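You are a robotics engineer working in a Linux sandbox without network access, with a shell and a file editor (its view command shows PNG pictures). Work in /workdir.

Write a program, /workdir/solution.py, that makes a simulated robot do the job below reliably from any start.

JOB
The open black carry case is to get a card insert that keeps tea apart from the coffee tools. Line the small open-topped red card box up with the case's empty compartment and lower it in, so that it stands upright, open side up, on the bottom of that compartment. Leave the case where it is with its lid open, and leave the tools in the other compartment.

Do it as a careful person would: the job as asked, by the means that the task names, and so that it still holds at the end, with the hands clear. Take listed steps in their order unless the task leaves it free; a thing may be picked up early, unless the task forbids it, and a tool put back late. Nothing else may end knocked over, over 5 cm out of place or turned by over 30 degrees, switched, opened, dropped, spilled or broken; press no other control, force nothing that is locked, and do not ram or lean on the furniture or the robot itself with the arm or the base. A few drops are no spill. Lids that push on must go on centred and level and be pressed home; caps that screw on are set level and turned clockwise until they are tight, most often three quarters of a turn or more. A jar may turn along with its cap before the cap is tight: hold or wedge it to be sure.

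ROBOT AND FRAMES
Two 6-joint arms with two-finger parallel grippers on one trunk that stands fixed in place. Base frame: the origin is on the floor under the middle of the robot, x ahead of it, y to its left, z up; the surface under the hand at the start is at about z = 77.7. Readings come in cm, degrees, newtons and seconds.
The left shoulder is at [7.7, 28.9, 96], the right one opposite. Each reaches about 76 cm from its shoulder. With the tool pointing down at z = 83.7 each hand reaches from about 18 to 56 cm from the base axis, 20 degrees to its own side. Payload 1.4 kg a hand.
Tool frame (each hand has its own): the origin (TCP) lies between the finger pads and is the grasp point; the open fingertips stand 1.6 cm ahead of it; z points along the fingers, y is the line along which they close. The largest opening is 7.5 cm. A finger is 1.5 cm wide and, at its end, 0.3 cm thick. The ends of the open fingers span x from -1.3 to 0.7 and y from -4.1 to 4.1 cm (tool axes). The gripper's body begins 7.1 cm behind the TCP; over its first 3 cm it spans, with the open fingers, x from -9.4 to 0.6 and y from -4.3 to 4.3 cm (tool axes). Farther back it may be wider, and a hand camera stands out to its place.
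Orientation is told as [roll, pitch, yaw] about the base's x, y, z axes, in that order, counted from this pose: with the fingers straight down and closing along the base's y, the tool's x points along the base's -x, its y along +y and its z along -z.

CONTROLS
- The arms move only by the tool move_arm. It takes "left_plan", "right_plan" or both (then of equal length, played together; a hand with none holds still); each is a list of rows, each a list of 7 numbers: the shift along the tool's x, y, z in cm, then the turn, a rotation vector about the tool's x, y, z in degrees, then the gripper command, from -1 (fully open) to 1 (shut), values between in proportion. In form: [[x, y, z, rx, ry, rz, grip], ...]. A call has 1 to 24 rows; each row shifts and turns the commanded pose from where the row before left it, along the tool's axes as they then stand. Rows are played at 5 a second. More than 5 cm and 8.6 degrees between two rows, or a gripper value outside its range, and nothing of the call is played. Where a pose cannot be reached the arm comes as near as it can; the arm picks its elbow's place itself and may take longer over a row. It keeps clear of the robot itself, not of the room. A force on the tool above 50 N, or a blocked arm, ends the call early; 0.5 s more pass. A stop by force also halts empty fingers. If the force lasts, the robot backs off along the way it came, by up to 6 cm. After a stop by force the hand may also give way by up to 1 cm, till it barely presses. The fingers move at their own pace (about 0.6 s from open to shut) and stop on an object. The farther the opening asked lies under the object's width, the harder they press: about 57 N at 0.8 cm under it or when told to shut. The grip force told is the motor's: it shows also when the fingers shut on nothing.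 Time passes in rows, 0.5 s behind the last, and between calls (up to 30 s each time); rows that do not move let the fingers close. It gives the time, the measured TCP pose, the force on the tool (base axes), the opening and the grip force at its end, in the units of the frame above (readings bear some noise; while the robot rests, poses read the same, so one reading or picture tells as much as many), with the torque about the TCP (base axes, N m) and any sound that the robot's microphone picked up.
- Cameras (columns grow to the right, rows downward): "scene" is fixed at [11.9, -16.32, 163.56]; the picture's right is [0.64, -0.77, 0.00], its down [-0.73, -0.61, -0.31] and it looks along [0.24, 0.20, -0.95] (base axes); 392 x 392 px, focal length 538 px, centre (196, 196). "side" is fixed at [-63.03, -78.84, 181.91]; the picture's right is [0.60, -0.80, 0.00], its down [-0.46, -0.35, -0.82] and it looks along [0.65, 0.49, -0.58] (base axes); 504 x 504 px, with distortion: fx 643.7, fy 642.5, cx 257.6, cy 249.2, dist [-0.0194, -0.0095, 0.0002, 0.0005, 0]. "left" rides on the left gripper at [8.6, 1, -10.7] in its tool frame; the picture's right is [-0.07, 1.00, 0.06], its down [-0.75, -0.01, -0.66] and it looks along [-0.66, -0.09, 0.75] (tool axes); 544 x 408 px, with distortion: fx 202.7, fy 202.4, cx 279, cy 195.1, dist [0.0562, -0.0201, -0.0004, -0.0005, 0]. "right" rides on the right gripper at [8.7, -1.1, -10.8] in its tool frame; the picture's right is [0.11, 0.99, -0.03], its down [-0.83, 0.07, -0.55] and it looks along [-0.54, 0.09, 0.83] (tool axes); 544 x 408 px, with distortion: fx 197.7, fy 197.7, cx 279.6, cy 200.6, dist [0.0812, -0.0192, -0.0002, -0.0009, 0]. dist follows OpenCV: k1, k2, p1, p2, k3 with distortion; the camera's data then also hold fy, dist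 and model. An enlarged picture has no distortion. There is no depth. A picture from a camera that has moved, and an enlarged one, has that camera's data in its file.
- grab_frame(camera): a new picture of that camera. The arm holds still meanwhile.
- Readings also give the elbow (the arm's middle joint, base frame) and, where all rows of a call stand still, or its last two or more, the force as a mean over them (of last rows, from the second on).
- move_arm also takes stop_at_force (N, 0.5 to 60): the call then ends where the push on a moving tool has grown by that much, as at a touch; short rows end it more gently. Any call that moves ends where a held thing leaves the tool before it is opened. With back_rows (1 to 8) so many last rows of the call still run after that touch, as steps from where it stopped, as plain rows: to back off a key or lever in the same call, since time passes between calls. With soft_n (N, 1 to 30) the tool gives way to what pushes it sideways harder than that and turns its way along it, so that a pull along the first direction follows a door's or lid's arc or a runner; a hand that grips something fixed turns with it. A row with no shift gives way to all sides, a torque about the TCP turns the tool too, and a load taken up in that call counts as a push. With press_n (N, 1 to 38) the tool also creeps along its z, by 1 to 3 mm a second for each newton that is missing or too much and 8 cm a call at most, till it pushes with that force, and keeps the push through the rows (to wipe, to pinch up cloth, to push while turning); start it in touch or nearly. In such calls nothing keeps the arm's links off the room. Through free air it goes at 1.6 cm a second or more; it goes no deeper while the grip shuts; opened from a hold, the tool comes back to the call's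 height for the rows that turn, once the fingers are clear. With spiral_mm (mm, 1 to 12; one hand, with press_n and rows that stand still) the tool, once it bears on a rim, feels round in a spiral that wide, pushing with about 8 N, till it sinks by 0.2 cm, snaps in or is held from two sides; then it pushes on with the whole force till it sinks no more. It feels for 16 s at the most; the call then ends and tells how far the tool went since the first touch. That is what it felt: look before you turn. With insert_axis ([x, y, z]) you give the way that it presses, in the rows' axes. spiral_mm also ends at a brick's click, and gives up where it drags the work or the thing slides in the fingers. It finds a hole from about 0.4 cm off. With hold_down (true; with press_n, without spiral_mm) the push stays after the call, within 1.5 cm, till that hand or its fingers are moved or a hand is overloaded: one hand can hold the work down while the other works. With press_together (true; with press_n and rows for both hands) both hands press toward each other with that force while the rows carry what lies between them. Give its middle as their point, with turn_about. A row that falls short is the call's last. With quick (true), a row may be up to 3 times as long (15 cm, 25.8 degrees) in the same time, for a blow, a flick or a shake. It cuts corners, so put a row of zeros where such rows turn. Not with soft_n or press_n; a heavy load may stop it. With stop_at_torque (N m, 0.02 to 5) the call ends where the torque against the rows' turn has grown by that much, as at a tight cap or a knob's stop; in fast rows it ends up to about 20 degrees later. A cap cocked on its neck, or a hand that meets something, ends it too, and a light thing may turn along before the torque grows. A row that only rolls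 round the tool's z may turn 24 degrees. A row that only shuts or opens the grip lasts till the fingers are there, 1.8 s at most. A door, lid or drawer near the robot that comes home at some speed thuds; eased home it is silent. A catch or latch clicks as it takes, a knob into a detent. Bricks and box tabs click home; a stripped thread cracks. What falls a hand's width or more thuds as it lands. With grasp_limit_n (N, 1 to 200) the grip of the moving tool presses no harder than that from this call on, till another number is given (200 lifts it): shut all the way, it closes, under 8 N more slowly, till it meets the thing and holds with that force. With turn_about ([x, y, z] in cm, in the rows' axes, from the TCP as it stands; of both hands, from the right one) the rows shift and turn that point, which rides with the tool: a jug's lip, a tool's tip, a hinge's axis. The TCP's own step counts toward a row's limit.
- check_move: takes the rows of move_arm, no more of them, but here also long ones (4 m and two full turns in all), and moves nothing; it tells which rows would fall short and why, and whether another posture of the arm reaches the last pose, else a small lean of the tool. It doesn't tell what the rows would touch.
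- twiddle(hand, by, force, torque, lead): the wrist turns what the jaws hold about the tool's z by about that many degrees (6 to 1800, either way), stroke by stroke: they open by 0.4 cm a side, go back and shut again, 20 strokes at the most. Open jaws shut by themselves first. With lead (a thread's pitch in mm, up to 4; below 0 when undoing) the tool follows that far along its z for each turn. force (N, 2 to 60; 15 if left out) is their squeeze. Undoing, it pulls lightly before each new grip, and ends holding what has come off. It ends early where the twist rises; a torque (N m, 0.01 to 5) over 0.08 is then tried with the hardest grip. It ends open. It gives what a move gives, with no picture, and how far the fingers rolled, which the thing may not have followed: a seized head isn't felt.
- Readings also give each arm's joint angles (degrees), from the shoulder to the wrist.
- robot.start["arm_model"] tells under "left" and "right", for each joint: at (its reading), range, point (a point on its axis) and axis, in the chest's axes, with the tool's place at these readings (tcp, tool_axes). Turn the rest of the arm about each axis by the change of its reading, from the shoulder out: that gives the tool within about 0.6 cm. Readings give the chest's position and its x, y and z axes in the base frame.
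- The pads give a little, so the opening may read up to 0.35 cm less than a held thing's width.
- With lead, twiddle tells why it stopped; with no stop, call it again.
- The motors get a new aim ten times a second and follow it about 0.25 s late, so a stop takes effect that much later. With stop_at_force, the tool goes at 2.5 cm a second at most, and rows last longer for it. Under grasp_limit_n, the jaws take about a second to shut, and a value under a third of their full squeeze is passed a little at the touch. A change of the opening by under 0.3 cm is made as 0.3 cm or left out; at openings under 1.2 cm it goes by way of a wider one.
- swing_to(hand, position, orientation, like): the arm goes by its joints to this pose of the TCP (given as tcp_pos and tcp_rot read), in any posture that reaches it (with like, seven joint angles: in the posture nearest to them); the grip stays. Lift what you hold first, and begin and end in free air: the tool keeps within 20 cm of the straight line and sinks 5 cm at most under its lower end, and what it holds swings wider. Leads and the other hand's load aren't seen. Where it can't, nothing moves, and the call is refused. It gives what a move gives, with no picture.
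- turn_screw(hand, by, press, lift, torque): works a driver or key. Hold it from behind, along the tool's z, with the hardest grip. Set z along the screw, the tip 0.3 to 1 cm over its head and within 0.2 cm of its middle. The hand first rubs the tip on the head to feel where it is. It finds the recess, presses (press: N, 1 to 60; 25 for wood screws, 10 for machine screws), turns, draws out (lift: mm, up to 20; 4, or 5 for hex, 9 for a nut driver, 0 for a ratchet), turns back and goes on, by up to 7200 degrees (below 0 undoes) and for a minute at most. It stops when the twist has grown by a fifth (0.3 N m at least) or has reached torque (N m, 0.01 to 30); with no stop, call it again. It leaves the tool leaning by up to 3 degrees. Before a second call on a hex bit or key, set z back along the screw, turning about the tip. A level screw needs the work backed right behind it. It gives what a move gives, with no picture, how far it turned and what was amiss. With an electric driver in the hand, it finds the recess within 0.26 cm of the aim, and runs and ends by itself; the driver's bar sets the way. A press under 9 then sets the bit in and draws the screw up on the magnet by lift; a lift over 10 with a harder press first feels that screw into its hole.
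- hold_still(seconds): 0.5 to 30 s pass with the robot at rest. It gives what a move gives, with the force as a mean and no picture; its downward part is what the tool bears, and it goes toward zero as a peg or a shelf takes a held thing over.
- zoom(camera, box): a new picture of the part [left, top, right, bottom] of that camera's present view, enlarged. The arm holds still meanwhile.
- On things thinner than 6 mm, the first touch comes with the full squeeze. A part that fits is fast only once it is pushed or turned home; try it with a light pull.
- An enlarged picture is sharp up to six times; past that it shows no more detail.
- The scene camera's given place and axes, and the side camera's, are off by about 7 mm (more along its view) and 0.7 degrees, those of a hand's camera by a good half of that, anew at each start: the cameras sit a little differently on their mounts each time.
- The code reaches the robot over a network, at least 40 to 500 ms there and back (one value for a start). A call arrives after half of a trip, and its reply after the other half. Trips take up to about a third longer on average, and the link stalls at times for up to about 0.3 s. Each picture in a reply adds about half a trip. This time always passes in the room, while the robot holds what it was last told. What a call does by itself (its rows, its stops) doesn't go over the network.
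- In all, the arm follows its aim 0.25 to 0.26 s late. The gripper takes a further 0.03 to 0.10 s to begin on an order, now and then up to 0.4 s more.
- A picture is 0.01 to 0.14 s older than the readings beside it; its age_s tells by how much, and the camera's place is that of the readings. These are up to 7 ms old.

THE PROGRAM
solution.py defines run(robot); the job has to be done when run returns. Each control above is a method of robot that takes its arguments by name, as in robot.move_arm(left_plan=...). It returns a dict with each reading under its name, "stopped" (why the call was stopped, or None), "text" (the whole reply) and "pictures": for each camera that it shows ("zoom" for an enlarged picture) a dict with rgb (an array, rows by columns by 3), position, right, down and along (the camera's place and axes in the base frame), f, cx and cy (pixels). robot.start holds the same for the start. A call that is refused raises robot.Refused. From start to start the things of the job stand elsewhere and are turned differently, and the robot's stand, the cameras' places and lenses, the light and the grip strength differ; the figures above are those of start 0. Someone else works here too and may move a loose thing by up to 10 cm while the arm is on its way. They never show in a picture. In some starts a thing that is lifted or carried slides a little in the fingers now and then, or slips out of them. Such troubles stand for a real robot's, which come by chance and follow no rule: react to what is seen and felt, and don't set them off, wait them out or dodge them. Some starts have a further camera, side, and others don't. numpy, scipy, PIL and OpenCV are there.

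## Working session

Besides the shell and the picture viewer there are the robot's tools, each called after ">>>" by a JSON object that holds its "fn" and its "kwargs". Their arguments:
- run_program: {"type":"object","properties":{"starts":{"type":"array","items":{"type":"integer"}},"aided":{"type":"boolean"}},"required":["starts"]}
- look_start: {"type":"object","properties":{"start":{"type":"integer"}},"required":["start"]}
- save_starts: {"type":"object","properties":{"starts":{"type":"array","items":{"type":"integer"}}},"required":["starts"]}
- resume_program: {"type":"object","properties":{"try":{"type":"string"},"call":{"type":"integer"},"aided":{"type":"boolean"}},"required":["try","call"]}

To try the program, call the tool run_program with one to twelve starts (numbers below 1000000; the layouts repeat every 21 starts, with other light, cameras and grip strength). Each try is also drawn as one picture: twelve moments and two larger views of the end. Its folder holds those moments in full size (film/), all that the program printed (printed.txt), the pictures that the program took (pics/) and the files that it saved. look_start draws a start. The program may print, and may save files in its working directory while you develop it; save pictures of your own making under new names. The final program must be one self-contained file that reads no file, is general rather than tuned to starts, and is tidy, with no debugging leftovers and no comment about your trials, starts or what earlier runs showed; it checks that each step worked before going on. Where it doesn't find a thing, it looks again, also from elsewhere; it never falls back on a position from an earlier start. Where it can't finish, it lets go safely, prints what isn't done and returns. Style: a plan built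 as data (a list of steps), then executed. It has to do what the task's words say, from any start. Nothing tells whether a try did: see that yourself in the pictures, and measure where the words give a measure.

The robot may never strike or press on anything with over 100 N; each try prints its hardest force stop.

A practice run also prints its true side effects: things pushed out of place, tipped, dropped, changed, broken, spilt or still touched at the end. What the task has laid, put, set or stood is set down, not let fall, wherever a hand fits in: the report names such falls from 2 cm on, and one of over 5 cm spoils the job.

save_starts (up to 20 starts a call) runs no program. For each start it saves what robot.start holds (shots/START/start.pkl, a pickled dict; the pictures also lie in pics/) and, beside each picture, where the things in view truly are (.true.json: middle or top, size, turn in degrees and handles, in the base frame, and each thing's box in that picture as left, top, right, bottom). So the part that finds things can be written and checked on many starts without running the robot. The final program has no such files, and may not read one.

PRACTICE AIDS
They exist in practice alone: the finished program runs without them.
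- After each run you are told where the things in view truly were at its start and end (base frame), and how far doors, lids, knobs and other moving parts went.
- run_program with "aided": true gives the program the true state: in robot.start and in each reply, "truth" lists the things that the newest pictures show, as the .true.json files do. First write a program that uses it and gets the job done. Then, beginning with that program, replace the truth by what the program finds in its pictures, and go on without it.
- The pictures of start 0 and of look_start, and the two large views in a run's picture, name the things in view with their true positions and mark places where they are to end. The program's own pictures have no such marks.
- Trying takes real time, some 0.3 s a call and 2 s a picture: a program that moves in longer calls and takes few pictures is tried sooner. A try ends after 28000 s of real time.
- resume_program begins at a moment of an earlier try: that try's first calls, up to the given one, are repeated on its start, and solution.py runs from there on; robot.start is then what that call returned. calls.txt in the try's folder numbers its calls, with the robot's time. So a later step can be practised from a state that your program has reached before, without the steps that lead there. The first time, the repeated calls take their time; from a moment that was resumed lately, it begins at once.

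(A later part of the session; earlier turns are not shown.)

```bash
cd /workdir && cat build.sh && wc -l src/*.py && cat src/a_geom.py src/b_room.py
```

```text
#!/bin/sh
# ./build.sh [dev [a,b]]: concatenates src/ into solution.py (dev adds the logging shim; a,b = test release between these carry rows)
cd /workdir && cat src/[a-z]_*.py > solution.py
[ "$1" = dev ] && sed "s/^DROP = None/DROP = ${2:-None}/" dev/shim.py >> solution.py
python -c "import ast;ast.parse(open('solution.py').read())" && wc -l solution.py
  179 src/a_geom.py
  273 src/b_room.py
  443 src/c_vision.py
  112 src/d_motion.py
  341 src/e_job.py
 1348 total
"""Put the red card box into the empty compartment of the open carry case.

Box and case are found by fitting their shapes to the camera pictures. One hand
pinches a wall of the box, carries it round the lid, lines it up with the
compartment by sight and sets it down. Lengths are in cm; a pose is a 4 x 4 matrix.
"""
from copy import copy
from dataclasses import dataclass
from itertools import product
from typing import NamedTuple

import cv2
import numpy as np
from scipy import ndimage, optimize
from scipy.spatial import ConvexHull
from scipy.spatial.transform import Rotation

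UP = np.array([0.0, 0.0, 1.0])
HANDS = ("left", "right")


# ---------------------------------------------------------------- poses

def turn(axis, degrees):
    """Rotation about the x (0), y (1) or z (2) axis; takes arrays of angles."""
    angle = np.radians(np.asarray(degrees, float))
    pose = np.broadcast_to(np.eye(4), angle.shape + (4, 4)).copy()
    i, j = (axis + 1) % 3, (axis + 2) % 3
    pose[..., i, i] = pose[..., j, j] = np.cos(angle)
    pose[..., j, i] = np.sin(angle)
    pose[..., i, j] = -np.sin(angle)
    return pose


def shift(vector):
    vector = np.asarray(vector, float)
    pose = np.broadcast_to(np.eye(4), vector.shape[:-1] + (4, 4)).copy()
    pose[..., :3, 3] = vector
    return pose


def scale(factor):
    pose = np.eye(4) * np.asarray(factor)[..., None, None]
    pose[..., 3, 3] = 1
    return pose


def nudge(six):
    """Pose from a shift and a rotation vector in degrees."""
    pose = shift(six[..., :3])
    pose[..., :3, :3] = Rotation.from_rotvec(six[..., 3:], degrees=True).as_matrix()
    return pose


def as_six(pose):
    return np.r_[pose[:3, 3], Rotation.from_matrix(pose[:3, :3]).as_rotvec(degrees=True)]


inv = np.linalg.inv


def place(pose, points):
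    """Points given in a pose's frame, in the frame that the pose is given in."""
    return points @ np.swapaxes(pose[..., :3, :3], -1, -2) + pose[..., None, :3, 3]


def length(vectors):
    return np.sqrt(np.einsum("...i,...i->...", vectors, vectors))


def unit(vectors):
    return vectors / np.maximum(length(vectors), 1e-9)[..., None]


def yaw_of(pose):
    return np.degrees(np.arctan2(pose[..., 1, 0], pose[..., 0, 0]))


def tilt_of(pose):
    return np.degrees(np.arccos(np.clip(pose[..., 2, 2], -1, 1)))


def wrap(degrees, period=360.0):
    return (degrees + period / 2) % period - period / 2


def grid(*axes):
    return np.stack(np.meshgrid(*axes, indexing="ij"), -1).reshape(-1, len(axes)).astype(float)


# ---------------------------------------------------------------- arm

# Balls (x, y, z, radius) in the tool's frame; a finger's y counts from its pad.
FINGER_BALLS = [(-0.3, 0.1, 0.6, 1.0), (-0.7, 0.6, -2.4, 1.4), (-3.4, 0.4, -2.6, 1.2), (-1.2, 1.0, -5.4, 2.0),
                (-4.8, 1.1, -5.4, 1.8), (-7.6, 1.1, -6.6, 1.7)]
HAND_BALLS = [(x, y, -8.6, 2.3) for x in (-1.5, -7.3) for y in (-2.3, 2.3)] + [
    (-4.4, 0, -11.0, 3.3), (-4.4, 0, -14.0, 3.3), (-8.0, 0, -10.8, 2.0), (1.5, 0, -11.4, 1.4), (5.0, 0, -11.4, 1.4)]


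class Arm:
    """Kinematics of one arm. A posture is [swivel, shoulder, elbow, wrist pitch,
    wrist yaw, roll] in degrees as the motors read them, counted alike for both arms;
    the joints truly stand `error` beyond that."""

    def __init__(self, hand, start):
        model = start["arm_model"][hand]
        points = np.array(model["point"]) + start["chest position"]
        tcp = np.array(model["tcp"]) + start["chest position"]
        roll_axis = np.array(model["axis"][6])
        wrist = points[6] + roll_axis * ((points[5] - points[6]) @ roll_axis)
        upper, fore = points[3] - points[1], points[4] - points[3]
        self.side = 1 if hand == "left" else -1
        self.foot = np.r_[points[0][:2], points[1][2]]
        self.links = [length(v) for v in (points[1] - self.foot, upper, fore, wrist - points[4])]
        self.wrist = np.array(model["tool_axes"]) @ (wrist - tcp)
        self.camera = np.array(model["tool_axes"]) @ (start["pictures"][hand]["position"] - tcp)
        crook = np.degrees(np.arccos(unit(upper) @ unit(fore))) - model["at"][3]
        ranges = np.array(model["range"])[[0, 1, 3, 4, 5, 6]]
        ranges[0] = np.sort(-self.side * ranges[0])
        ranges += np.array([0, 0, crook, -crook, -90, 0])[:, None]
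        ranges[2, 0] = 15.0
        ranges[4] = np.clip(ranges[4], -75, 75)
        self.low, self.high = ranges.T
        self.error = np.zeros(6)

    def forward(self, q):
        """The tool's pose, and the places of shoulder, elbow and both wrist joints."""
        q = q + self.error
        swivel = np.radians(q[..., 0])
        ahead = np.stack([np.cos(swivel), np.sin(swivel), 0 * swivel], -1)
        pitch = np.cumsum(q[..., 1:4], -1)
        joints = [self.foot + self.links[0] * ahead]
        for k in range(3):
            angle = np.radians(pitch[..., k, None])
            joints.append(joints[-1] + self.links[k + 1] * (np.sin(angle) * ahead + np.cos(angle) * UP))
        tool = turn(2, q[..., 0]) @ turn(1, pitch[..., 2]) @ turn(0, q[..., 4]) @ turn(2, q[..., 5])
        tool[..., :3, 3] = joints[-1] - tool[..., :3, :3] @ self.wrist
        return tool, np.stack(joints, -2)

    def inverse(self, tool):
        """The posture for a tool pose, and how many degrees it has to spare."""
        wrist = tool[..., :3, 3] + tool[..., :3, :3] @ self.wrist - self.foot
        swivel = np.degrees(np.arctan2(wrist[..., 1], wrist[..., 0]))
        rest = turn(2, -swivel) @ tool
        pitch = np.arctan2(rest[..., 0, 2], rest[..., 2, 2]) % (2 * np.pi)
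        yaw = -np.arcsin(np.clip(rest[..., 1, 2], -1, 1))
        roll = np.arctan2(rest[..., 1, 0], rest[..., 1, 1])
        offset, upper, fore, last = self.links
        out = length(wrist[..., :2]) - offset - last * np.sin(pitch)
        rise = wrist[..., 2] - last * np.cos(pitch)
        span = np.hypot(out, rise)
        elbow = np.arccos(np.clip((span ** 2 - upper ** 2 - fore ** 2) / (2 * upper * fore), -1, 1))
        shoulder = np.arctan2(out, rise) - np.arctan2(fore * np.sin(elbow), upper + fore * np.cos(elbow))
        q = np.stack([swivel, *np.degrees([shoulder, elbow, pitch - shoulder - elbow, yaw, roll])], -1) - self.error
        return q, self.spare(q) - 3 * np.maximum(span - upper - fore, 0)

    def spare(self, q):
        return np.minimum(q - self.low, self.high - q).min(-1)

    def balls(self, q, opening, load=None):
        """Centres and radii of balls that cover fingers, hand and arm, in that order,
        and last the load (balls in the tool's frame)."""
        fingers = [(x, side * (opening / 2 + y), z, r) for x, y, z, r in FINGER_BALLS for side in (-1, 1)]
        hand = np.array(fingers + HAND_BALLS + [(*(self.camera + (0.6, 0, -0.8)), 1.9)])
        tool, joints = self.forward(q)
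        shoulder, elbow, knuckle, wrist = np.moveaxis(joints, -2, 0)
        across = turn(2, q[..., 0])[..., :3, 1]
        fore = unit(knuckle - elbow)
        crook = elbow + 5.8 * np.cross(fore, across) + 1.4 * fore
        motor = wrist + 5.6 * np.cross(unit(wrist - knuckle), across)
        arm = [(motor, 3.4), (wrist, 3.6), ((wrist + knuckle) / 2, 4.2), (knuckle, 4.2)]
        arm += [(crook + (knuckle - crook) * t, 3.2) for t in np.linspace(0, 0.84, 6)]
        arm += [(shoulder + (elbow - shoulder) * t, 3.9) for t in (0.25, 0.5, 0.75, 1)]
        centres = [place(tool, hand[:, :3]), np.stack([centre for centre, _ in arm], -2)]
        radii = [hand[:, 3], [radius for _, radius in arm]]
        if load is not None:
            centres.append(place(tool, load[:, :3]))
            radii.append(load[:, 3])
        return np.concatenate(centres, -2), np.concatenate(radii)


# ---------------------------------------------------------------- things

# Proportions of the things; their size and the table's height are measured at each start.
# Box frame: middle of its bottom, x along its length.
# Case frame: middle of its bottom, x along the hinge, y toward the hinge.
BOX_HALF_LENGTH, BOX_HALF_WIDTH, BOX_HEIGHT = 7.0, 3.3, 7.8
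CASE_HALF, CASE_CORNER, CASE_WALL = np.array([15.5, 10.5]), 3.8, 1.3
CASE_HEIGHT, CASE_FLOOR, CASE_CONTENTS, LID_DEPTH = 5.1, 0.8, 4.4, 3.6
COMPARTMENT_MIDDLE = 7.6
BOX_CORNERS = grid((-BOX_HALF_LENGTH, BOX_HALF_LENGTH), (-BOX_HALF_WIDTH, BOX_HALF_WIDTH), (0, BOX_HEIGHT))
BOX_BALLS = np.vstack([grid((-6.3, 0, 6.3), (-2.6, 2.6), (0.8, 7.0), (1.0,)), grid((-3.4, 3.4), (0,), (3.9,), (3.9,))])


@dataclass
class Case:
    pose: np.ndarray
    size: float
    lid_angle: float = 105.0

    @property
    def table(self):
        return self.pose[2, 3]

    def seat(self, side, offset=0.0):
        """Pose of the box standing in one compartment, shifted along the hinge."""
        return self.pose @ shift([side * COMPARTMENT_MIDDLE * self.size + offset, 0, CASE_FLOOR * self.size]) @ turn(2, 90)


def lid_frame(angle):
    """Middle of the lid's rim in the case's frame, with z into the lid."""
    hinge = np.array([0, CASE_HALF[1] + 0.1, CASE_HEIGHT + 0.1])
    return shift(hinge) @ turn(0, -angle) @ shift([0, -hinge[1], 0])


# ---------------------------------------------------------------- clearance

def outline_distance(points, half, corner=0.0):
    """Signed distance in x and y from a rectangle with round corners."""
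    x, y = (np.abs(points[..., k]) - half[k] + corner for k in (0, 1))
    return np.hypot(np.maximum(x, 0), np.maximum(y, 0)) + np.minimum(np.maximum(x, y), 0) - corner


def prism_distance(sideways, z, low, high):
    upward = np.maximum(low - z, z - high)
    return np.hypot(np.maximum(sideways, 0), np.maximum(upward, 0)) + np.minimum(np.maximum(sideways, upward), 0)


class Room:
    """What an arm has to keep clear of. Away from the box, the case and the ground
    between them and the robot, the table is taken to be full of tall things."""
    CLUTTER_HEIGHT = 24.0
    MAP_ORIGIN, MAP_SIZE = np.array([-30.0, -110.0]), (160, 220)

    def __init__(self, case, box_places, other_arm=None):
        self.case, self.other_arm = case, other_arm
        angles = np.linspace(0, 2 * np.pi, 24)
        ring = 11.5 * np.c_[np.cos(angles), np.sin(angles)]
        round_case = place(case.pose, grid((-19, 19), (-14, 19), (0,)) * case.size)[:, :2]
        outline = np.vstack([round_case, [(6, -42), (6, 42)]] + [spot[:2] + ring for spot in box_places])
        free = np.zeros(self.MAP_SIZE, np.uint8)
        cv2.fillConvexPoly(free, cv2.convexHull(np.int32(np.round(outline - self.MAP_ORIGIN)[:, ::-1])), 1)
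        free[:int(26 - self.MAP_ORIGIN[0])] = 1
        self.free = ndimage.gaussian_filter(
            ndimage.distance_transform_edt(free) - ndimage.distance_transform_edt(1 - free), 1)

    def gaps(self, centres, radii, box=None):
        """For each ball, its gap to the lid, to low things, to the robot and to the clutter."""
        size = self.case.size
        local = place(inv(self.case.pose), centres) / size
        edge = outline_distance(local, CASE_HALF, CASE_CORNER)
        wall = np.abs(edge + CASE_WALL / 2) - CASE_WALL / 2
        height = local[..., 2]
        low = np.minimum(prism_distance(wall, height, -9, CASE_HEIGHT), prism_distance(edge, height, -9, CASE_CONTENTS))
        low = np.minimum(low, height)
        if box is not None:
            inside = place(inv(box), centres) / size
            edge = outline_distance(inside, (BOX_HALF_LENGTH, BOX_HALF_WIDTH))
            low = np.minimum(low, prism_distance(edge, inside[..., 2], 0, BOX_HEIGHT))

        local = place(inv(lid_frame(self.case.lid_angle)), local)
        edge = outline_distance(local, CASE_HALF + 0.2, CASE_CORNER)
        wall = np.abs(edge + CASE_WALL / 2) - CASE_WALL / 2
        lid = np.minimum(prism_distance(wall, local[..., 2], 0, LID_DEPTH),
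                         prism_distance(edge, local[..., 2], LID_DEPTH - 1.2, LID_DEPTH))
        lid = np.minimum(lid, length(local - (0, CASE_HALF[1] + 0.8, 1.2)) - 1.5)

        robot = prism_distance(outline_distance(centres, (15.5, 45)), centres[..., 2], 78, 87)
        robot = np.minimum(robot, length(centres[..., :2] - (-6, 0)) - 5)
        if self.other_arm is not None:
            others, other_radii = self.other_arm
            squares = (centres ** 2).sum(-1)[..., None] + (others ** 2).sum(-1) - 2 * centres @ others.T
            robot = np.minimum(robot, (np.sqrt(np.abs(squares)) - other_radii).min(-1))

        cells = np.moveaxis(centres[..., :2] - self.MAP_ORIGIN, -1, 0)
        aside = ndimage.map_coordinates(self.free, cells, order=1, mode="nearest")
        clutter = prism_distance(aside, height * size, -99, self.CLUTTER_HEIGHT * size)
        return lid * size - radii, low * size - radii, robot - radii, clutter - radii


def lack(have, want):
    return np.maximum(want - have, 0) ** 2


# ---------------------------------------------------------------- grasps

PICK_OPENING, RELEASE_OPENING = 4.2, 2.8
HOVER = 7.0             # of the hand over the grasp, and of the box over its seat
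FINGERTIPS = 6          # the first balls of a hand


class Wall(NamedTuple):
    """A wall of the box. Its upper part is a flap that leans inward."""
    heading: float
    distance: float     # of the flap from the box's middle
    flap_lean: float
    half_length: float  # of its rim
    depth: float        # of a pinching TCP under the rim


WALLS = [Wall(0, 2.95, 2, 6.3, 1.2), Wall(90, 6.5, 7, 2.6, 0.9)]
RIM_HEIGHT = 8.15


@dataclass
class Grasp:
    """A way to move the box: the hand, its pose in the box's frame, and the box's
    pose before and after (the box looks the same turned by half a turn)."""
    hand: str
    tool: np.ndarray
    source: np.ndarray
    target: np.ndarray
    cost: float


def pinches(size):
    """Tool poses that pinch a wall of the box, leaning in that wall's plane, and how poor each is.
    A finger is a wedge, which has to pass between the two neighbouring walls."""
    poses, costs = [], []
    for wall, lean, side, offset in product(WALLS, range(-15, 56, 5), (-1, 1), (0, -2.5)):
        angle = np.radians([lean, 45 - lean])
        front, back = ((0.7, 1.6) + wall.depth * np.sin(angle)) / np.cos(angle)
        play = wall.half_length * size - (front + back) / 2 + offset
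        if play > 0.5:
            spot = [offset + (front - back) / 2, side * wall.distance * size, RIM_HEIGHT * size - wall.depth]
            poses.append(turn(2, wall.heading) @ shift(spot) @ turn(0, side * wall.flap_lean) @ turn(1, 180 - lean))
            costs.append(((lean - 10) / 25) ** 2 + lack(40, lean) / 80 + 0.4 * offset ** 2 + 5 * lack(play, 1.8))
    return np.array(poses), np.array(costs)


def station_cost(arm, room, boxes, tools, opening):
    """How awkward it is to hold the box by these tool poses, at these poses and over them."""
    total = 0.0
    for height in (0.0, HOVER):
        q, spare = arm.inverse(boxes @ shift(height * UP) @ tools)
        cost = np.full(spare.shape, np.inf)
        reached = spare > 1
        lid, low, robot, clutter = room.gaps(*arm.balls(q[reached], opening))
        lid, low = lid[..., FINGERTIPS:].min(-1, initial=99), low[..., FINGERTIPS:].min(-1, initial=99)
        cost[reached] = (0.4 * lack(lid, 5) + 4 * lack(lid, 2) + 1.5 * lack(low, 2) + 20 * lack(low, 0.5)
                         + lack(robot.min(-1, initial=99), 4) + 0.1 * lack(clutter.min(-1, initial=99), 1)
                         + 0.04 * lack(spare[reached], 10) + 0.002 * lack(q[reached][..., 2], 45))
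        total = total + cost
    return total


def either_way(poses):
    poses = np.reshape(poses, (-1, 4, 4))
    return np.concatenate([poses, poses @ turn(2, 180)])


def choose_grasp(arms, room, box, seats, seat_costs, stopovers):
    """The best grasp that takes the box to one of the seats or, where that is much
    more awkward than two moves, to a stopover on the table."""
    tools, tool_costs = pinches(room.case.size)
    sources, seats = either_way(box), either_way(seats)
    pick, put = {}, {}
    for hand, arm in arms.items():
        pick[hand] = station_cost(arm, room, sources[:, None], tools, PICK_OPENING) + tool_costs / 2
        put[hand] = station_cost(arm, room, seats[:, None], tools, RELEASE_OPENING) + tool_costs / 2
        put[hand] += np.tile(seat_costs, 2)[:, None]

    def best(targets, costs):
        options = []
        for hand in arms:
            total = pick[hand].min(0) + costs[hand]
            target, tool = np.unravel_index(total.argmin(), total.shape)
            options.append(Grasp(hand, tools[tool], sources[pick[hand][:, tool].argmin()], targets[target], total.min()))
        return min(options, key=lambda grasp: grasp.cost)

    direct = best(seats, put)
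    if direct.cost < 18 or not len(stopovers):
        return direct
    spots = either_way(stopovers)
    there = {hand: station_cost(arm, room, spots[:, None], tools, PICK_OPENING) + tool_costs / 2
             for hand, arm in arms.items()}
    onward = np.min([(there[hand] + put[hand].min(0)).min(1) for hand in arms], 0).reshape(2, -1).min(0)
    onward = np.tile(onward + 12 + 0.3 * length(stopovers[:, :3, 3] - box[:3, 3]), 2)
    relay = best(spots, {hand: there[hand] + onward[:, None] for hand in arms})
    return min(direct, relay, key=lambda grasp: grasp.cost)


def stopovers_near(room, spot):
    """Poses on the table near a spot where the box has stood, no nearer to the table's front."""
    size = room.case.size
    cells = grid((0, 2, 4, 7), (-3, 0, 3, 6, 9), np.arange(0, 180, 15))
    poses = shift(np.c_[cells[:, :2] + spot[:2], np.full(len(cells), room.case.table)]) @ turn(2, cells[:, 2])
    centres = place(poses, BOX_BALLS[:, :3] * size)
    lid, _, _, clutter = room.gaps(centres, BOX_BALLS[:, 3])
    tray = outline_distance(place(inv(room.case.pose), centres), CASE_HALF * size, CASE_CORNER) - BOX_BALLS[:, 3]
    return poses[(np.minimum(lid, tray).min(-1) > 2.5) & (clutter.min(-1) > 0)]


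# ---------------------------------------------------------------- paths

JOINT_REACH = np.radians([45.0, 40.0, 35.0, 22.0, 17.0, 12.0])     # cm per degree


def resample(path, count):
    run = np.r_[0, np.cumsum(length(np.diff(path, axis=0) * JOINT_REACH) + 1e-6)]
    return np.stack([np.interp(np.linspace(0, run[-1], count), run, joint) for joint in np.transpose(path)], -1)


def plan_path(arm, room, start, goal, opening, box=None, held=None):
    """Postures from start to goal that keep clear of the room and of a standing box.
    A held box (its pose in the tool's frame) is kept low and upright.
    Also gives the smallest gap on the way, beyond what the ends have."""
    count, stiffness = 28, 0.15
    load = None
    if held is not None:
        load = np.c_[place(held, BOX_BALLS[:, :3] * room.case.size), BOX_BALLS[:, 3]]

    def trouble(q):
        lid, low, robot, clutter = room.gaps(*arm.balls(q, opening, load), box)
        cost = (0.5 * lack(lid, 4.5) + 3 * lack(lid, 2) + lack(low, 3) + 3 * lack(low, 1.5)
                + lack(robot, 4) + 0.1 * lack(clutter, 1)).sum(-1)
        cost += 0.2 * (lack(q - arm.low, 7) + lack(arm.high - q, 7)).sum(-1)
        if held is not None:
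            pose = arm.forward(q)[0] @ held
            cost += 0.02 * lack(5, tilt_of(pose)) + 0.1 * (pose[..., 2, 3] - room.case.table)
        return cost

    def total(flat):
        inner = flat.reshape(-1, 6) / JOINT_REACH
        steps = np.diff(np.vstack([start, inner, goal]), axis=0) * JOINT_REACH
        costs = trouble(inner[:, None] + np.vstack([np.zeros(6), np.diag(0.01 / JOINT_REACH)]))
        slope = (costs[:, 1:] - costs[:, :1]) / 0.01 + 2 * stiffness * (steps[:-1] - steps[1:])
        return costs[:, 0].sum() + stiffness * (steps ** 2).sum(), slope.ravel()

    def narrowest(path):
        gaps = np.min(room.gaps(*arm.balls(resample(path, 120), opening, load), box)[:3], (0, 2))
        return gaps.min() + max(2 - min(gaps[0], gaps[-1]), 0) if arm.spare(path[1:-1]).min() > -1 else -np.inf

    random = np.random.default_rng(0)
    share = random.uniform(0.15, 0.85, (1500, 1))
    tools = shift(random.normal(0, 10, (1500, 3)) + 4 * UP) @ arm.forward(start + share * (goal - start))[0]
    detours, spare = arm.inverse(tools)
    usable = np.flatnonzero((spare > 3) & (trouble(detours) < 25))
    drafts = [resample([start, goal], count)]
    for pair in random.choice(usable, (160, 2)) if len(usable) else []:
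        drafts.append(resample([start, *detours[pair[np.argsort(share[pair, 0])]], goal], count))
    drafts = np.array(drafts)
    ranks = trouble(drafts).sum(-1) + stiffness * ((np.diff(drafts, axis=1) * JOINT_REACH) ** 2).sum((1, 2))
    results = []
    for draft in drafts[np.argsort(ranks)[:5]]:
        found = optimize.minimize(total, (draft[1:-1] * JOINT_REACH).ravel(), jac=True, method="L-BFGS-B",
                                  options={"maxiter": 70})
        path = np.vstack([start, found.x.reshape(-1, 6) / JOINT_REACH, goal])
        results.append((path, narrowest(path)))
        if results[-1][1] > 1.8:
            break
    return max(results, key=lambda result: result[1])
```

```bash
cd /workdir && cat src/c_vision.py
```

```text
# ---------------------------------------------------------------- shapes

BLACK, RED, PRINTED, OPENING = range(4)      # what lies on the inner side of an edge
SURENESS = np.array([1.0, 0.5, 0.1, 1.0])     # that such an edge stands out


def ring(half, corner, height):
    """Points round a level rectangle with round corners."""
    angles = np.radians([0, 30, 60, 90] if corner else [0])
    quarter = np.asarray(half) - corner + corner * np.c_[np.cos(angles), np.sin(angles)]
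    return [(x * a, y * b, height) for x, y in quarter for a in (-1, 1) for b in (-1, 1)]


class Shell:
    """A convex body through the given rings, open at the first, with points along its edges.
    `kinds` are those of the edges at its mouth, its sides and its foot."""

    def __init__(self, rings, kinds, spacing):
        corners = np.vstack([ring(*sizes) for sizes in rings])
        hull = ConvexHull(corners)
        is_mouth = (np.abs(corners[hull.simplices, 2] - corners[0, 2]) < 1e-6).all(1)
        points, steps, faces = [], [], []
        for face, neighbours in enumerate(hull.neighbors):
            for k, other in enumerate(neighbours):
                if face < other and length(hull.equations[face] - hull.equations[other]) > 1e-4:
                    a, b = corners[np.delete(hull.simplices[face], k)]
                    count = int(length(b - a) / spacing) + 1
                    points += list(a + (b - a) * (np.arange(count)[:, None] + 0.5) / count)
                    steps += [(b - a) / count] * count
                    faces += [(face, other)] * count
        self.points, self.steps = np.array(points), np.array(steps)
        self.normals = hull.equations[np.array(faces), :3]
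        self.at_mouth = is_mouth[np.array(faces)]
        self.kinds = np.select([self.at_mouth, np.isclose(self.points[:, 2:], corners[-1, 2])], kinds[::2], kinds[1])
        self.planes, first = np.unique(hull.equations.round(4), axis=0, return_index=True)
        self.mouth = is_mouth[first].argmax()

    def outline(self, eye):
        """The edges that show from a place in the body's frame."""
        rays = unit(eye - self.points)
        slant = np.einsum("nfi,ni->nf", self.normals, rays) - 0.06 * (self.kinds == OPENING)
        facing = slant > 0
        crease = facing.all(1) & (self.kinds == OPENING).any(1)
        shown = np.flatnonzero(crease | (facing[:, 0] != facing[:, 1]))
        side = (facing * (1 + self.at_mouth))[shown].argmax(1)
        inner, outer, kinds = self.normals[shown, side], self.normals[shown, 1 - side], self.kinds[shown, side]
        across = np.cross(self.steps[shown], rays[shown])
        beyond = outer - inner * (outer * inner).sum(1, keepdims=True)
        outward = unit(across) * np.sign((across * beyond).sum(1, keepdims=True))
        # Seen from low down, the far rim has the room behind it rather than the table.
        weight = np.where((kinds == OPENING) & ~crease[shown], np.minimum(slant[shown, side] / 0.3, 1), 1)
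        return Outline(self.points[shown], outward, unit(self.steps[shown]), weight * length(across), kinds)

    def hides(self, points, eye, also_behind=False):
        """Which of the points the body covers, or else stands behind."""
        heights = points @ self.planes[:, :3].T + self.planes[:, 3] - 0.3
        slopes = (eye - points) @ self.planes[:, :3].T + 1e-9
        leaves = np.where(slopes > 0, -heights / slopes, np.inf)
        enters = np.where(slopes < 0, -heights / slopes, -np.inf).max(1)
        if also_behind:
            return enters < np.minimum(leaves.min(1), 1)
        through_mouth = (enters < 0) & (leaves.argmin(1) == self.mouth)
        return (np.maximum(enters, 0) < np.minimum(leaves.min(1), 1)) & ~through_mouth


class Outline(NamedTuple):
    points: np.ndarray
    outward: np.ndarray
    along: np.ndarray
    lengths: np.ndarray
    kinds: np.ndarray

    def only(self, chosen):
        return Outline(*(column[chosen] for column in self))


SHELLS = {
    "tray": Shell([((15.5, 10.6), 3.25, 5.1), ((15.05, 10.05), 2.85, 1.2), ((14.05, 9.3), 2.3, 0.0)], [BLACK] * 3, 2.5),
    "lid": Shell([((15.5, 10.6), 3.3, 0.0), ((15.05, 10.15), 3.0, 2.35), ((14.15, 8.9), 2.4, 3.35)], [BLACK] * 3, 2.5),
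    "box": Shell([((6.28, 2.62), 0, 8.15), ((6.8, 3.2), 0, 4.5), ((6.8, 3.2), 0, 0.0)], [OPENING, RED, PRINTED], 1.0),
}
PARTS = {"case": ("tray", "lid"), "box": ("box",)}


# ---------------------------------------------------------------- pictures

class View:
    """One picture, with its camera's data and the arms as they stood."""

    def __init__(self, camera, picture, body):
        self.camera = camera
        self.pose = np.eye(4)
        self.pose[:3] = np.transpose([picture[key] for key in ("right", "down", "along", "position")])
        self.focal = np.array([picture["f"], picture.get("fy", picture["f"])], np.float32)
        self.centre = np.array([picture["cx"], picture["cy"]], np.float32)
        self.bulge = np.array(picture.get("dist", (0, 0))[:2], np.float32)
        self.rgb = cv2.GaussianBlur(np.asarray(picture["rgb"], np.float32), (0, 0), 0.7)
        self.size = np.array(self.rgb.shape[1::-1])
        red, green, blue = np.moveaxis(np.log(self.rgb + 15), -1, 0)
        warmth, crimson = red - 0.67 * green - 0.33 * blue, red - green - 0.4 * np.maximum(green - blue, 0)
        self.colours = np.stack([red, warmth, crimson], -1)
        self.postures = {hand: body.posture(hand) for hand in HANDS}
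        self.balls = {hand: body.models[hand].balls(body.posture(hand), body.width(hand)) for hand in HANDS}

    def pixels(self, points):
        """Where points in the camera's frame show, and whether that is in the picture."""
        x, y, z = np.moveaxis(points, -1, 0)
        near = 1 / np.maximum(z, 0.1)
        squared = np.minimum((x * x + y * y) * near * near, 3)
        near *= 1 + squared * (self.bulge[0] + squared * self.bulge[1])
        column, row = x * near * self.focal[0] + self.centre[0], y * near * self.focal[1] + self.centre[1]
        return column, row, (z > 2) & (column > 1) & (row > 1) & (column < self.size[0] - 1) & (row < self.size[1] - 1)

    def read(self, image, points):
        column, row, inside = self.pixels(points.astype(np.float32))
        flat = (-1, np.prod(column.shape[1:]))
        values = cv2.remap(image, column.reshape(flat) - 0.5, row.reshape(flat) - 0.5, cv2.INTER_LINEAR,
                           borderMode=cv2.BORDER_REPLICATE)
        return values.reshape(column.shape + (3,)), inside


def contrast(inner, outer, kinds):
    """How well the colours on both sides of an edge suit its kind, from -1 to 1."""
    light, warmth, crimson = np.moveaxis(outer - inner, -1, 0)
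    on_black = np.maximum(-light / 0.35 - 1.3 - np.maximum(4 * outer[..., 1] - 1.2, 0), 0)
    less_red = np.maximum(-crimson, -warmth) / 0.22
    strength = np.choose(kinds, [(light + warmth) / 0.6, on_black + less_red, on_black, on_black + warmth / 0.25])
    return np.tanh(strength * np.abs(strength))


def evidence(view, outline, poses, reach, samples=3):
    """For each pose in the camera's frame, the length of outline that has a fitting edge
    within reach, less a share of the length that has none."""
    if not len(outline.points):
        return np.zeros(len(poses))
    offsets = reach * (np.arange(samples) + 0.75) / samples * np.array([[-1], [1]])
    points = (outline.points + offsets[..., None, None] * outline.outward).astype(np.float32)
    colours, inside = view.read(view.colours, place(poses.astype(np.float32), points.reshape(-1, 3)))
    colours, inside = colours.reshape(-1, *points.shape), inside.reshape(-1, *points.shape[:-1])
    fit = np.maximum(contrast(colours[:, 0], colours[:, 1], outline.kinds), -0.5) - 0.25 * SURENESS[outline.kinds]
    return (fit * inside[:, 0] * inside[:, 1]).mean(1) @ outline.lengths


@dataclass
class Edges:
    """Points of a part, each with the plane through the camera in which it was seen."""
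    view: View
    part: str
    points: np.ndarray
    planes: np.ndarray
    spread: np.ndarray      # in radians
    lengths: np.ndarray
    sureness: np.ndarray
    strength: np.ndarray


def find_edges(view, part, outline, pose, reach):
    """Looks across the outline, up to `reach` cm either way, for the edge in the picture."""
    points = place(pose, outline.points)
    outward, along = outline.outward @ pose[:3, :3].T, outline.along @ pose[:3, :3].T
    pixel = length(points) / view.focal[0]
    step = np.maximum(reach / 10, 0.5 * pixel)
    line = points[:, None] + (np.arange(-15, 16) * step[:, None])[..., None] * outward[:, None]
    colours, inside = view.read(view.colours, line)
    colours = ndimage.uniform_filter1d(colours, 3, axis=1)
    fit = np.maximum(contrast(colours[:, :-8], colours[:, 8:], outline.kinds[:, None]), 0) * inside[:, 8:] * inside[:, :-8]
    rgb = view.read(view.rgb, line)[0]
    sharpness = np.sqrt(length(rgb[:, 5:-3] - rgb[:, 3:-5]))
    best = 1 + (fit * sharpness * np.exp(-(np.arange(-11, 12) / 12) ** 2))[:, 1:-1].argmax(1)
    rows = np.arange(len(points))
    before, peak, after = (sharpness[rows, best + k] for k in (-1, 0, 1))
    between = np.clip(0.5 * (after - before) / np.maximum(2 * peak - before - after, 1e-6), -0.7, 0.7)
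    seen = points + ((best - 11 + between) * step)[:, None] * outward
    spread = np.hypot(np.where(outline.kinds == BLACK, 0.13, 0.08), 0.5 * pixel) / length(points)
    return Edges(view, part, outline.points, unit(np.cross(seen, along)), spread, outline.lengths,
                 SURENESS[outline.kinds], fit[rows, best])


# ---------------------------------------------------------------- estimate

# Layout of the estimated values. Joint and camera errors are against the readings.
CASE_SPOT, TABLE, SIZE, LID_ANGLE, BOX_SIZE, BOX_POSE = [0, 1, 2], 3, 4, 5, 6, np.arange(7, 13)
SPOT = {"case": CASE_SPOT, "box": BOX_POSE[[0, 1, 5]]}
SEARCH_REACH = {"case": 2.8, "box": 1.5}
JOINT_ERROR = {"left": np.arange(13, 19), "right": np.arange(19, 25)}
CAMERA_ERROR = {"left": np.arange(25, 31), "right": np.arange(31, 37), "scene": np.arange(37, 43)}
JOINT_DOUBT = np.array([1.0, 1.0, 1.5, 2.5, 2.5, 2.5])


class Rest(NamedTuple):
    """A way in which the box may be at rest."""
    height: float       # of its middle over the table
    roll: float
    pitch: float
    doubt: tuple        # of these three
    handicap: float     # in merit, as it is the less likely


RESTS = [
    Rest(3.9, 0, 0, (0.15, 0.5, 0.5), 0),       # upright on the table
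    Rest(4.7, 0, 0, (0.3, 2, 2), 2),            # upright in the case
    Rest(3.5, 90, 0, (0.6, 5, 2), 4),           # on its side
    Rest(6.0, 40, 0, (1.2, 15, 8), 6),          # leaning on something with its side
    Rest(6.5, 0, 18, (1.2, 12, 10), 6),         # with one end up on something
    Rest(8.5, 0, 0, (1.2, 10, 8), 6),           # across the case's walls
]


@dataclass
class Match:
    x: np.ndarray
    covariance: np.ndarray
    edges: list
    expected: float     # length of outline that should show
    seen: float         # length of outline that does
    surprise: float

    @property
    def merit(self):
        return self.seen - 0.45 * self.expected - 0.25 * self.surprise - 1


class Estimate:
    """Where case, box, hands and cameras truly are, with the covariance of it all."""

    def __init__(self, models):
        self.models = models
        self.x, doubt = np.zeros(43), np.zeros(43)
        self.x[[TABLE, SIZE, LID_ANGLE, BOX_SIZE]] = 75, 1, 105, 1
        doubt[:13] = [30, 30, 90, 6, 0.07, 3, 0.02] + [1] * 6
        for hand in HANDS:
            doubt[JOINT_ERROR[hand]] = JOINT_DOUBT
            doubt[CAMERA_ERROR[hand]] = 0.25, 0.25, 0.35, 0.3, 0.3, 0.3
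        doubt[CAMERA_ERROR["scene"]] = 0.5, 0.5, 0.9, 0.5, 0.5, 0.5
        self.covariance = np.diag(doubt ** 2)
        self.covariance[TABLE, SIZE] = self.covariance[SIZE, TABLE] = 0.95 * doubt[TABLE] * doubt[SIZE]
        self.known, self.holder, self.hold = set(), None, np.eye(4)

    def copy(self):
        twin = copy(self)
        twin.x, twin.covariance, twin.known = self.x.copy(), self.covariance.copy(), set(self.known)
        return twin

    def assume(self, values, guess, doubt):
        self.x[values] = guess
        self.covariance[values] = self.covariance[:, values] = 0
        self.loosen(values, doubt)

    def loosen(self, values, doubt):
        self.covariance[values, values] += np.square(doubt)

    def tool(self, hand, postures, x):
        return self.models[hand].forward(postures[hand] + x[..., JOINT_ERROR[hand]])[0]

    def correction(self, hand, postures, x):
        return self.tool(hand, postures, x) @ inv(self.models[hand].forward(postures[hand])[0])

    def camera(self, view, x):
        pose = view.pose @ nudge(x[..., CAMERA_ERROR[view.camera]])
        return self.correction(view.camera, view.postures, x) @ pose if view.camera in HANDS else pose

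    def pose(self, part, postures, x):
        """Pose and size of a part."""
        table, size = shift(x[..., TABLE, None] * UP), x[..., SIZE]
        if part == "box":
            six = x[..., BOX_POSE]
            base = self.tool(self.holder, postures, x) if self.holder else table
            turned = turn(2, six[..., 5]) @ turn(1, six[..., 4]) @ turn(0, six[..., 3])
            return base @ shift(six[..., :3]) @ turned @ self.hold, size * x[..., BOX_SIZE]
        tray = table @ shift(x[..., CASE_SPOT] * (1, 1, 0)) @ turn(2, x[..., CASE_SPOT[2]])
        return (tray if part == "tray" else tray @ scale(size) @ lid_frame(x[..., LID_ANGLE]) @ scale(1 / size)), size

    def seen_from(self, view, part, x, camera=None):
        """Takes a part's points to the camera's frame."""
        pose, size = self.pose(part, view.postures, x)
        return inv(self.camera(view, x) if camera is None else camera) @ pose @ scale(size)

    def outline(self, view, part, x, screens=None):
        """The part's outline, as far as the given parts, or else all that is known, don't hide it."""
        pose = self.seen_from(view, part, x)
        outline = SHELLS[part].outline(inv(pose)[:3, 3])
        points = place(pose, outline.points)
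        hidden = np.zeros(len(points), bool) if screens else self.arms_hide(view, points, x, part != "box")
        for other in screens or [name for thing in self.known for name in PARTS[thing]]:
            if other != part:
                back = inv(self.seen_from(view, other, x))
                hidden |= SHELLS[other].hides(place(back, points), back[:3, 3], "box" not in (part, other))
        return outline.only(~hidden)

    def arms_hide(self, view, points, x, also_behind):
        hidden = np.zeros(len(points), bool)
        for hand, (centres, radii) in view.balls.items():
            centres = place(inv(self.camera(view, x)) @ self.correction(hand, view.postures, x), centres)
            ahead = unit(points) @ centres.T
            crossed = (length(centres) ** 2 - ahead ** 2 < radii ** 2) & (ahead > radii)
            hidden |= (crossed & (also_behind | (ahead - radii / 2 < length(points)[:, None]))).any(1)
        return hidden

    def align(self, view, thing):
        """The likely values that best lay the thing's outline on the picture."""
        random = np.random.default_rng(0)
        root = np.linalg.cholesky(self.covariance)
        probe = self.x + np.vstack([np.zeros(len(root)), 0.01 * root.T])
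        rays = np.hstack([unit(place(self.seen_from(view, part, probe), SHELLS[part].points[::6])) for part in PARTS[thing]])
        distance = length(self.seen_from(view, PARTS[thing][0], self.x)[:3, 3])
        modes, sway, _ = np.linalg.svd((rays[1:] - rays[0]).reshape(len(root), -1), full_matrices=False)
        modes, sway = (root @ modes[:, :7]).T, sway[:7] * 100 * distance / np.sqrt(rays.shape[1])
        trials, reach = random.normal(0, 1.3, (900, 7)), np.clip(0.6 * sway[0], 0.5, SEARCH_REACH[thing])
        best = trials[0] = np.zeros(7)
        while True:
            x = self.x + trials @ modes
            camera = self.camera(view, x)
            score = sum(evidence(view, self.outline(view, part, self.x + best @ modes),
                                 self.seen_from(view, part, x, camera), reach, 2) for part in PARTS[thing])
            elite = trials[np.argsort(0.5 * (trials ** 2).sum(1) - score)[:20]]
            best = elite[0]
            if reach < 0.55:
                return self.x + best @ modes
            reach *= 0.75
            parents = elite[random.integers(0, 20, (3, 300))]
            noise = random.normal(0, 1, (300, 7)) * np.minimum(0.25 * reach / sway, 0.5)
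            trials = np.vstack([elite, parents[0] + 0.5 * (parents[1] - parents[2]) + noise])

    def misses(self, edges, x):
        rays = unit(place(self.seen_from(edges.view, edges.part, x), edges.points))
        return (rays * edges.planes).sum(-1) / edges.spread

    def solve(self, all_edges, x, tolerance):
        """Values and covariance that agree best with this estimate and with the edges."""
        prior = inv(self.covariance)
        for _ in range(3):
            probe = x + np.vstack([np.zeros(len(x)), 1e-4 * np.eye(len(x))])
            curvature, slope = prior.copy(), prior @ (x - self.x)
            for edges in all_edges:
                misses = self.misses(edges, probe)
                rates = (misses[1:] - misses[0]) / 1e-4
                weights = 0.15 * edges.lengths * edges.strength / (1 + (misses[0] / tolerance) ** 2) ** 2
                curvature += (rates * weights) @ rates.T
                slope += (rates * weights) @ misses[0]
            x = x - np.linalg.solve(curvature, slope)
        return x, inv(curvature)

    def match(self, view, thing):
        """Fits the thing to the picture, without taking the result over."""
        x = self.align(view, thing)
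        for reach, tolerance in ((0.9, 8), (0.6, 5), (0.4, 3.5)):
            found = []
            for part in PARTS[thing]:
                outline, pose = self.outline(view, part, x), self.seen_from(view, part, x)
                outline = outline.only(view.pixels(place(pose, outline.points))[2])
                if len(outline.points):
                    found.append(find_edges(view, part, outline, pose, reach))
            x, covariance = self.solve(found, x, tolerance)
        expected = sum(edges.lengths @ edges.sureness for edges in found)
        seen = sum((edges.lengths * edges.sureness * edges.strength)[np.abs(self.misses(edges, x)) < 2].sum() for edges in found)
        surprise = (x - self.x) @ np.linalg.solve(self.covariance, x - self.x)
        return Match(x, covariance, found, expected, seen, surprise)

    def observe(self, views, things):
        """Takes over what the pictures show of the things, the surest first.
        Gives the merit of what was seen, and of what was missed, for each thing."""
        before, taken = self.copy(), []
        seen, missed = dict.fromkeys(things, 0.0), dict.fromkeys(things, 0.0)
        pairs = [(view, thing) for view in views for thing in things]
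        while pairs:
            matches = [self.match(*pair) for pair in pairs]
            best = np.argmax([match.merit for match in matches])
            if matches[best].merit < 0:
                for (_, thing), match in zip(pairs, matches):
                    missed[thing] += match.expected - match.seen
                break
            taken += matches[best].edges
            self.x, self.covariance = before.solve(taken, matches[best].x, 3.5)
            seen[pairs.pop(best)[1]] += matches[best].merit
        return seen, missed

    def candidates(self, view, thing, spots):
        """The most promising of many spots (x, y, yaw) for the thing in one picture."""
        bigger = self.covariance[SIZE] / np.sqrt(self.covariance[SIZE, SIZE])
        steps = (-1.0, 0.0, 1.0) if bigger[SIZE] > 0.03 else (0.0,)
        x = np.vstack([np.tile(self.x + step * bigger, (len(spots), 1)) for step in steps])
        x[:, SPOT[thing]] = spots = np.tile(spots, (len(steps), 1))
        poses = {part: self.seen_from(view, part, x, self.camera(view, self.x)) for part in PARTS[thing]}
        first = poses[PARTS[thing][0]]
        bearings = np.round(3 * unit(np.einsum("nij,ni->nj", first[:, :3, :3], first[:, :3, 3]))) @ (1, 8, 64)
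        score = np.zeros(len(x))
        for bearing in np.unique(bearings):
            alike = np.flatnonzero(bearings == bearing)
            for part in PARTS[thing]:
                outline = self.outline(view, part, x[alike[len(alike) // 2]], PARTS[thing])
                score[alike] += evidence(view, outline.only(np.s_[::2]), poses[part][alike], SEARCH_REACH[thing], 2)
        found = []
        for _ in range(4):
            found.append(spots[score.argmax()])
            score[(length(spots[:, :2] - found[-1][:2]) < 5) & (np.abs(wrap(spots[:, 2] - found[-1][2])) < 30)] = -np.inf
        return found

    def search(self, views, thing):
        """Looks for the thing all over the table. Gives the estimate with it, and its merit."""
        step, yaws = 3.0, np.arange(0, 360, 12)
        if thing == "box":
            step, yaws = 1.5, np.arange(0, 360 if tilt_of(self.hold) > 1 else 180, 15)
        spots = grid(np.arange(24, 80, step), np.arange(-48, 48, step), yaws)
        trials = []
        for view in views:
            for spot in self.candidates(view, thing, spots):
                trial = self.copy()
                trial.known.add(thing)
                trial.assume(SPOT[thing], spot, (step, step, 8))
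                match = trial.match(view, thing)
                trial.assume(SPOT[thing], match.x[SPOT[thing]], (3, 3, 8))
                trials.append((match.merit, trial))
        trials = [trial for _, trial in sorted(trials, key=lambda entry: -entry[0])[:4]]
        merits = [trial.observe(views, [thing])[0][thing] for trial in trials]
        return trials[np.argmax(merits)], max(merits)

    def shine(self, view, side):
        """The share of a compartment that is much brighter than its lining, as the tools are."""
        spots = grid(side * COMPARTMENT_MIDDLE + np.arange(-5.5, 5.6, 0.4), np.arange(-7.5, 7.6, 0.4), (CASE_FLOOR + 1,))
        points = place(self.seen_from(view, "tray", self.x), spots)
        colours, shown = view.read(view.colours, points[None])
        shown = shown[0] & ~self.arms_hide(view, points, self.x, True)
        for part in SHELLS:
            back = inv(self.seen_from(view, part, self.x))
            shown &= ~SHELLS[part].hides(place(back, points), back[:3, 3])
        light = colours[0, shown, 0]
        return (light > np.median(light) + 0.7).sum() / len(spots) if shown.any() else 0.0

    def forget_box(self, rest=RESTS[0]):
        self.known.discard("box")
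        self.holder = None
        self.hold = turn(0, rest.roll) @ turn(1, rest.pitch) @ shift(-BOX_HEIGHT / 2 * self.x[SIZE] * UP)
        self.assume(BOX_POSE, (0, 0, rest.height * self.x[SIZE], 0, 0, 0), (1, 1, *rest.doubt, 1))

    def fix_box_to(self, hand, hold):
        self.holder, self.hold = hand, hold
        self.assume(BOX_POSE, 0, (0.4, 0.6, 0.4, 3, 5, 3))

    def stand_box(self, pose, height):
        self.holder, self.hold = None, np.eye(4)
        self.assume(BOX_POSE, [*pose[:2, 3], height - self.x[TABLE], 0, 0, yaw_of(pose)], (0.8, 0.8, 0.5, 3, 3, 4))
```

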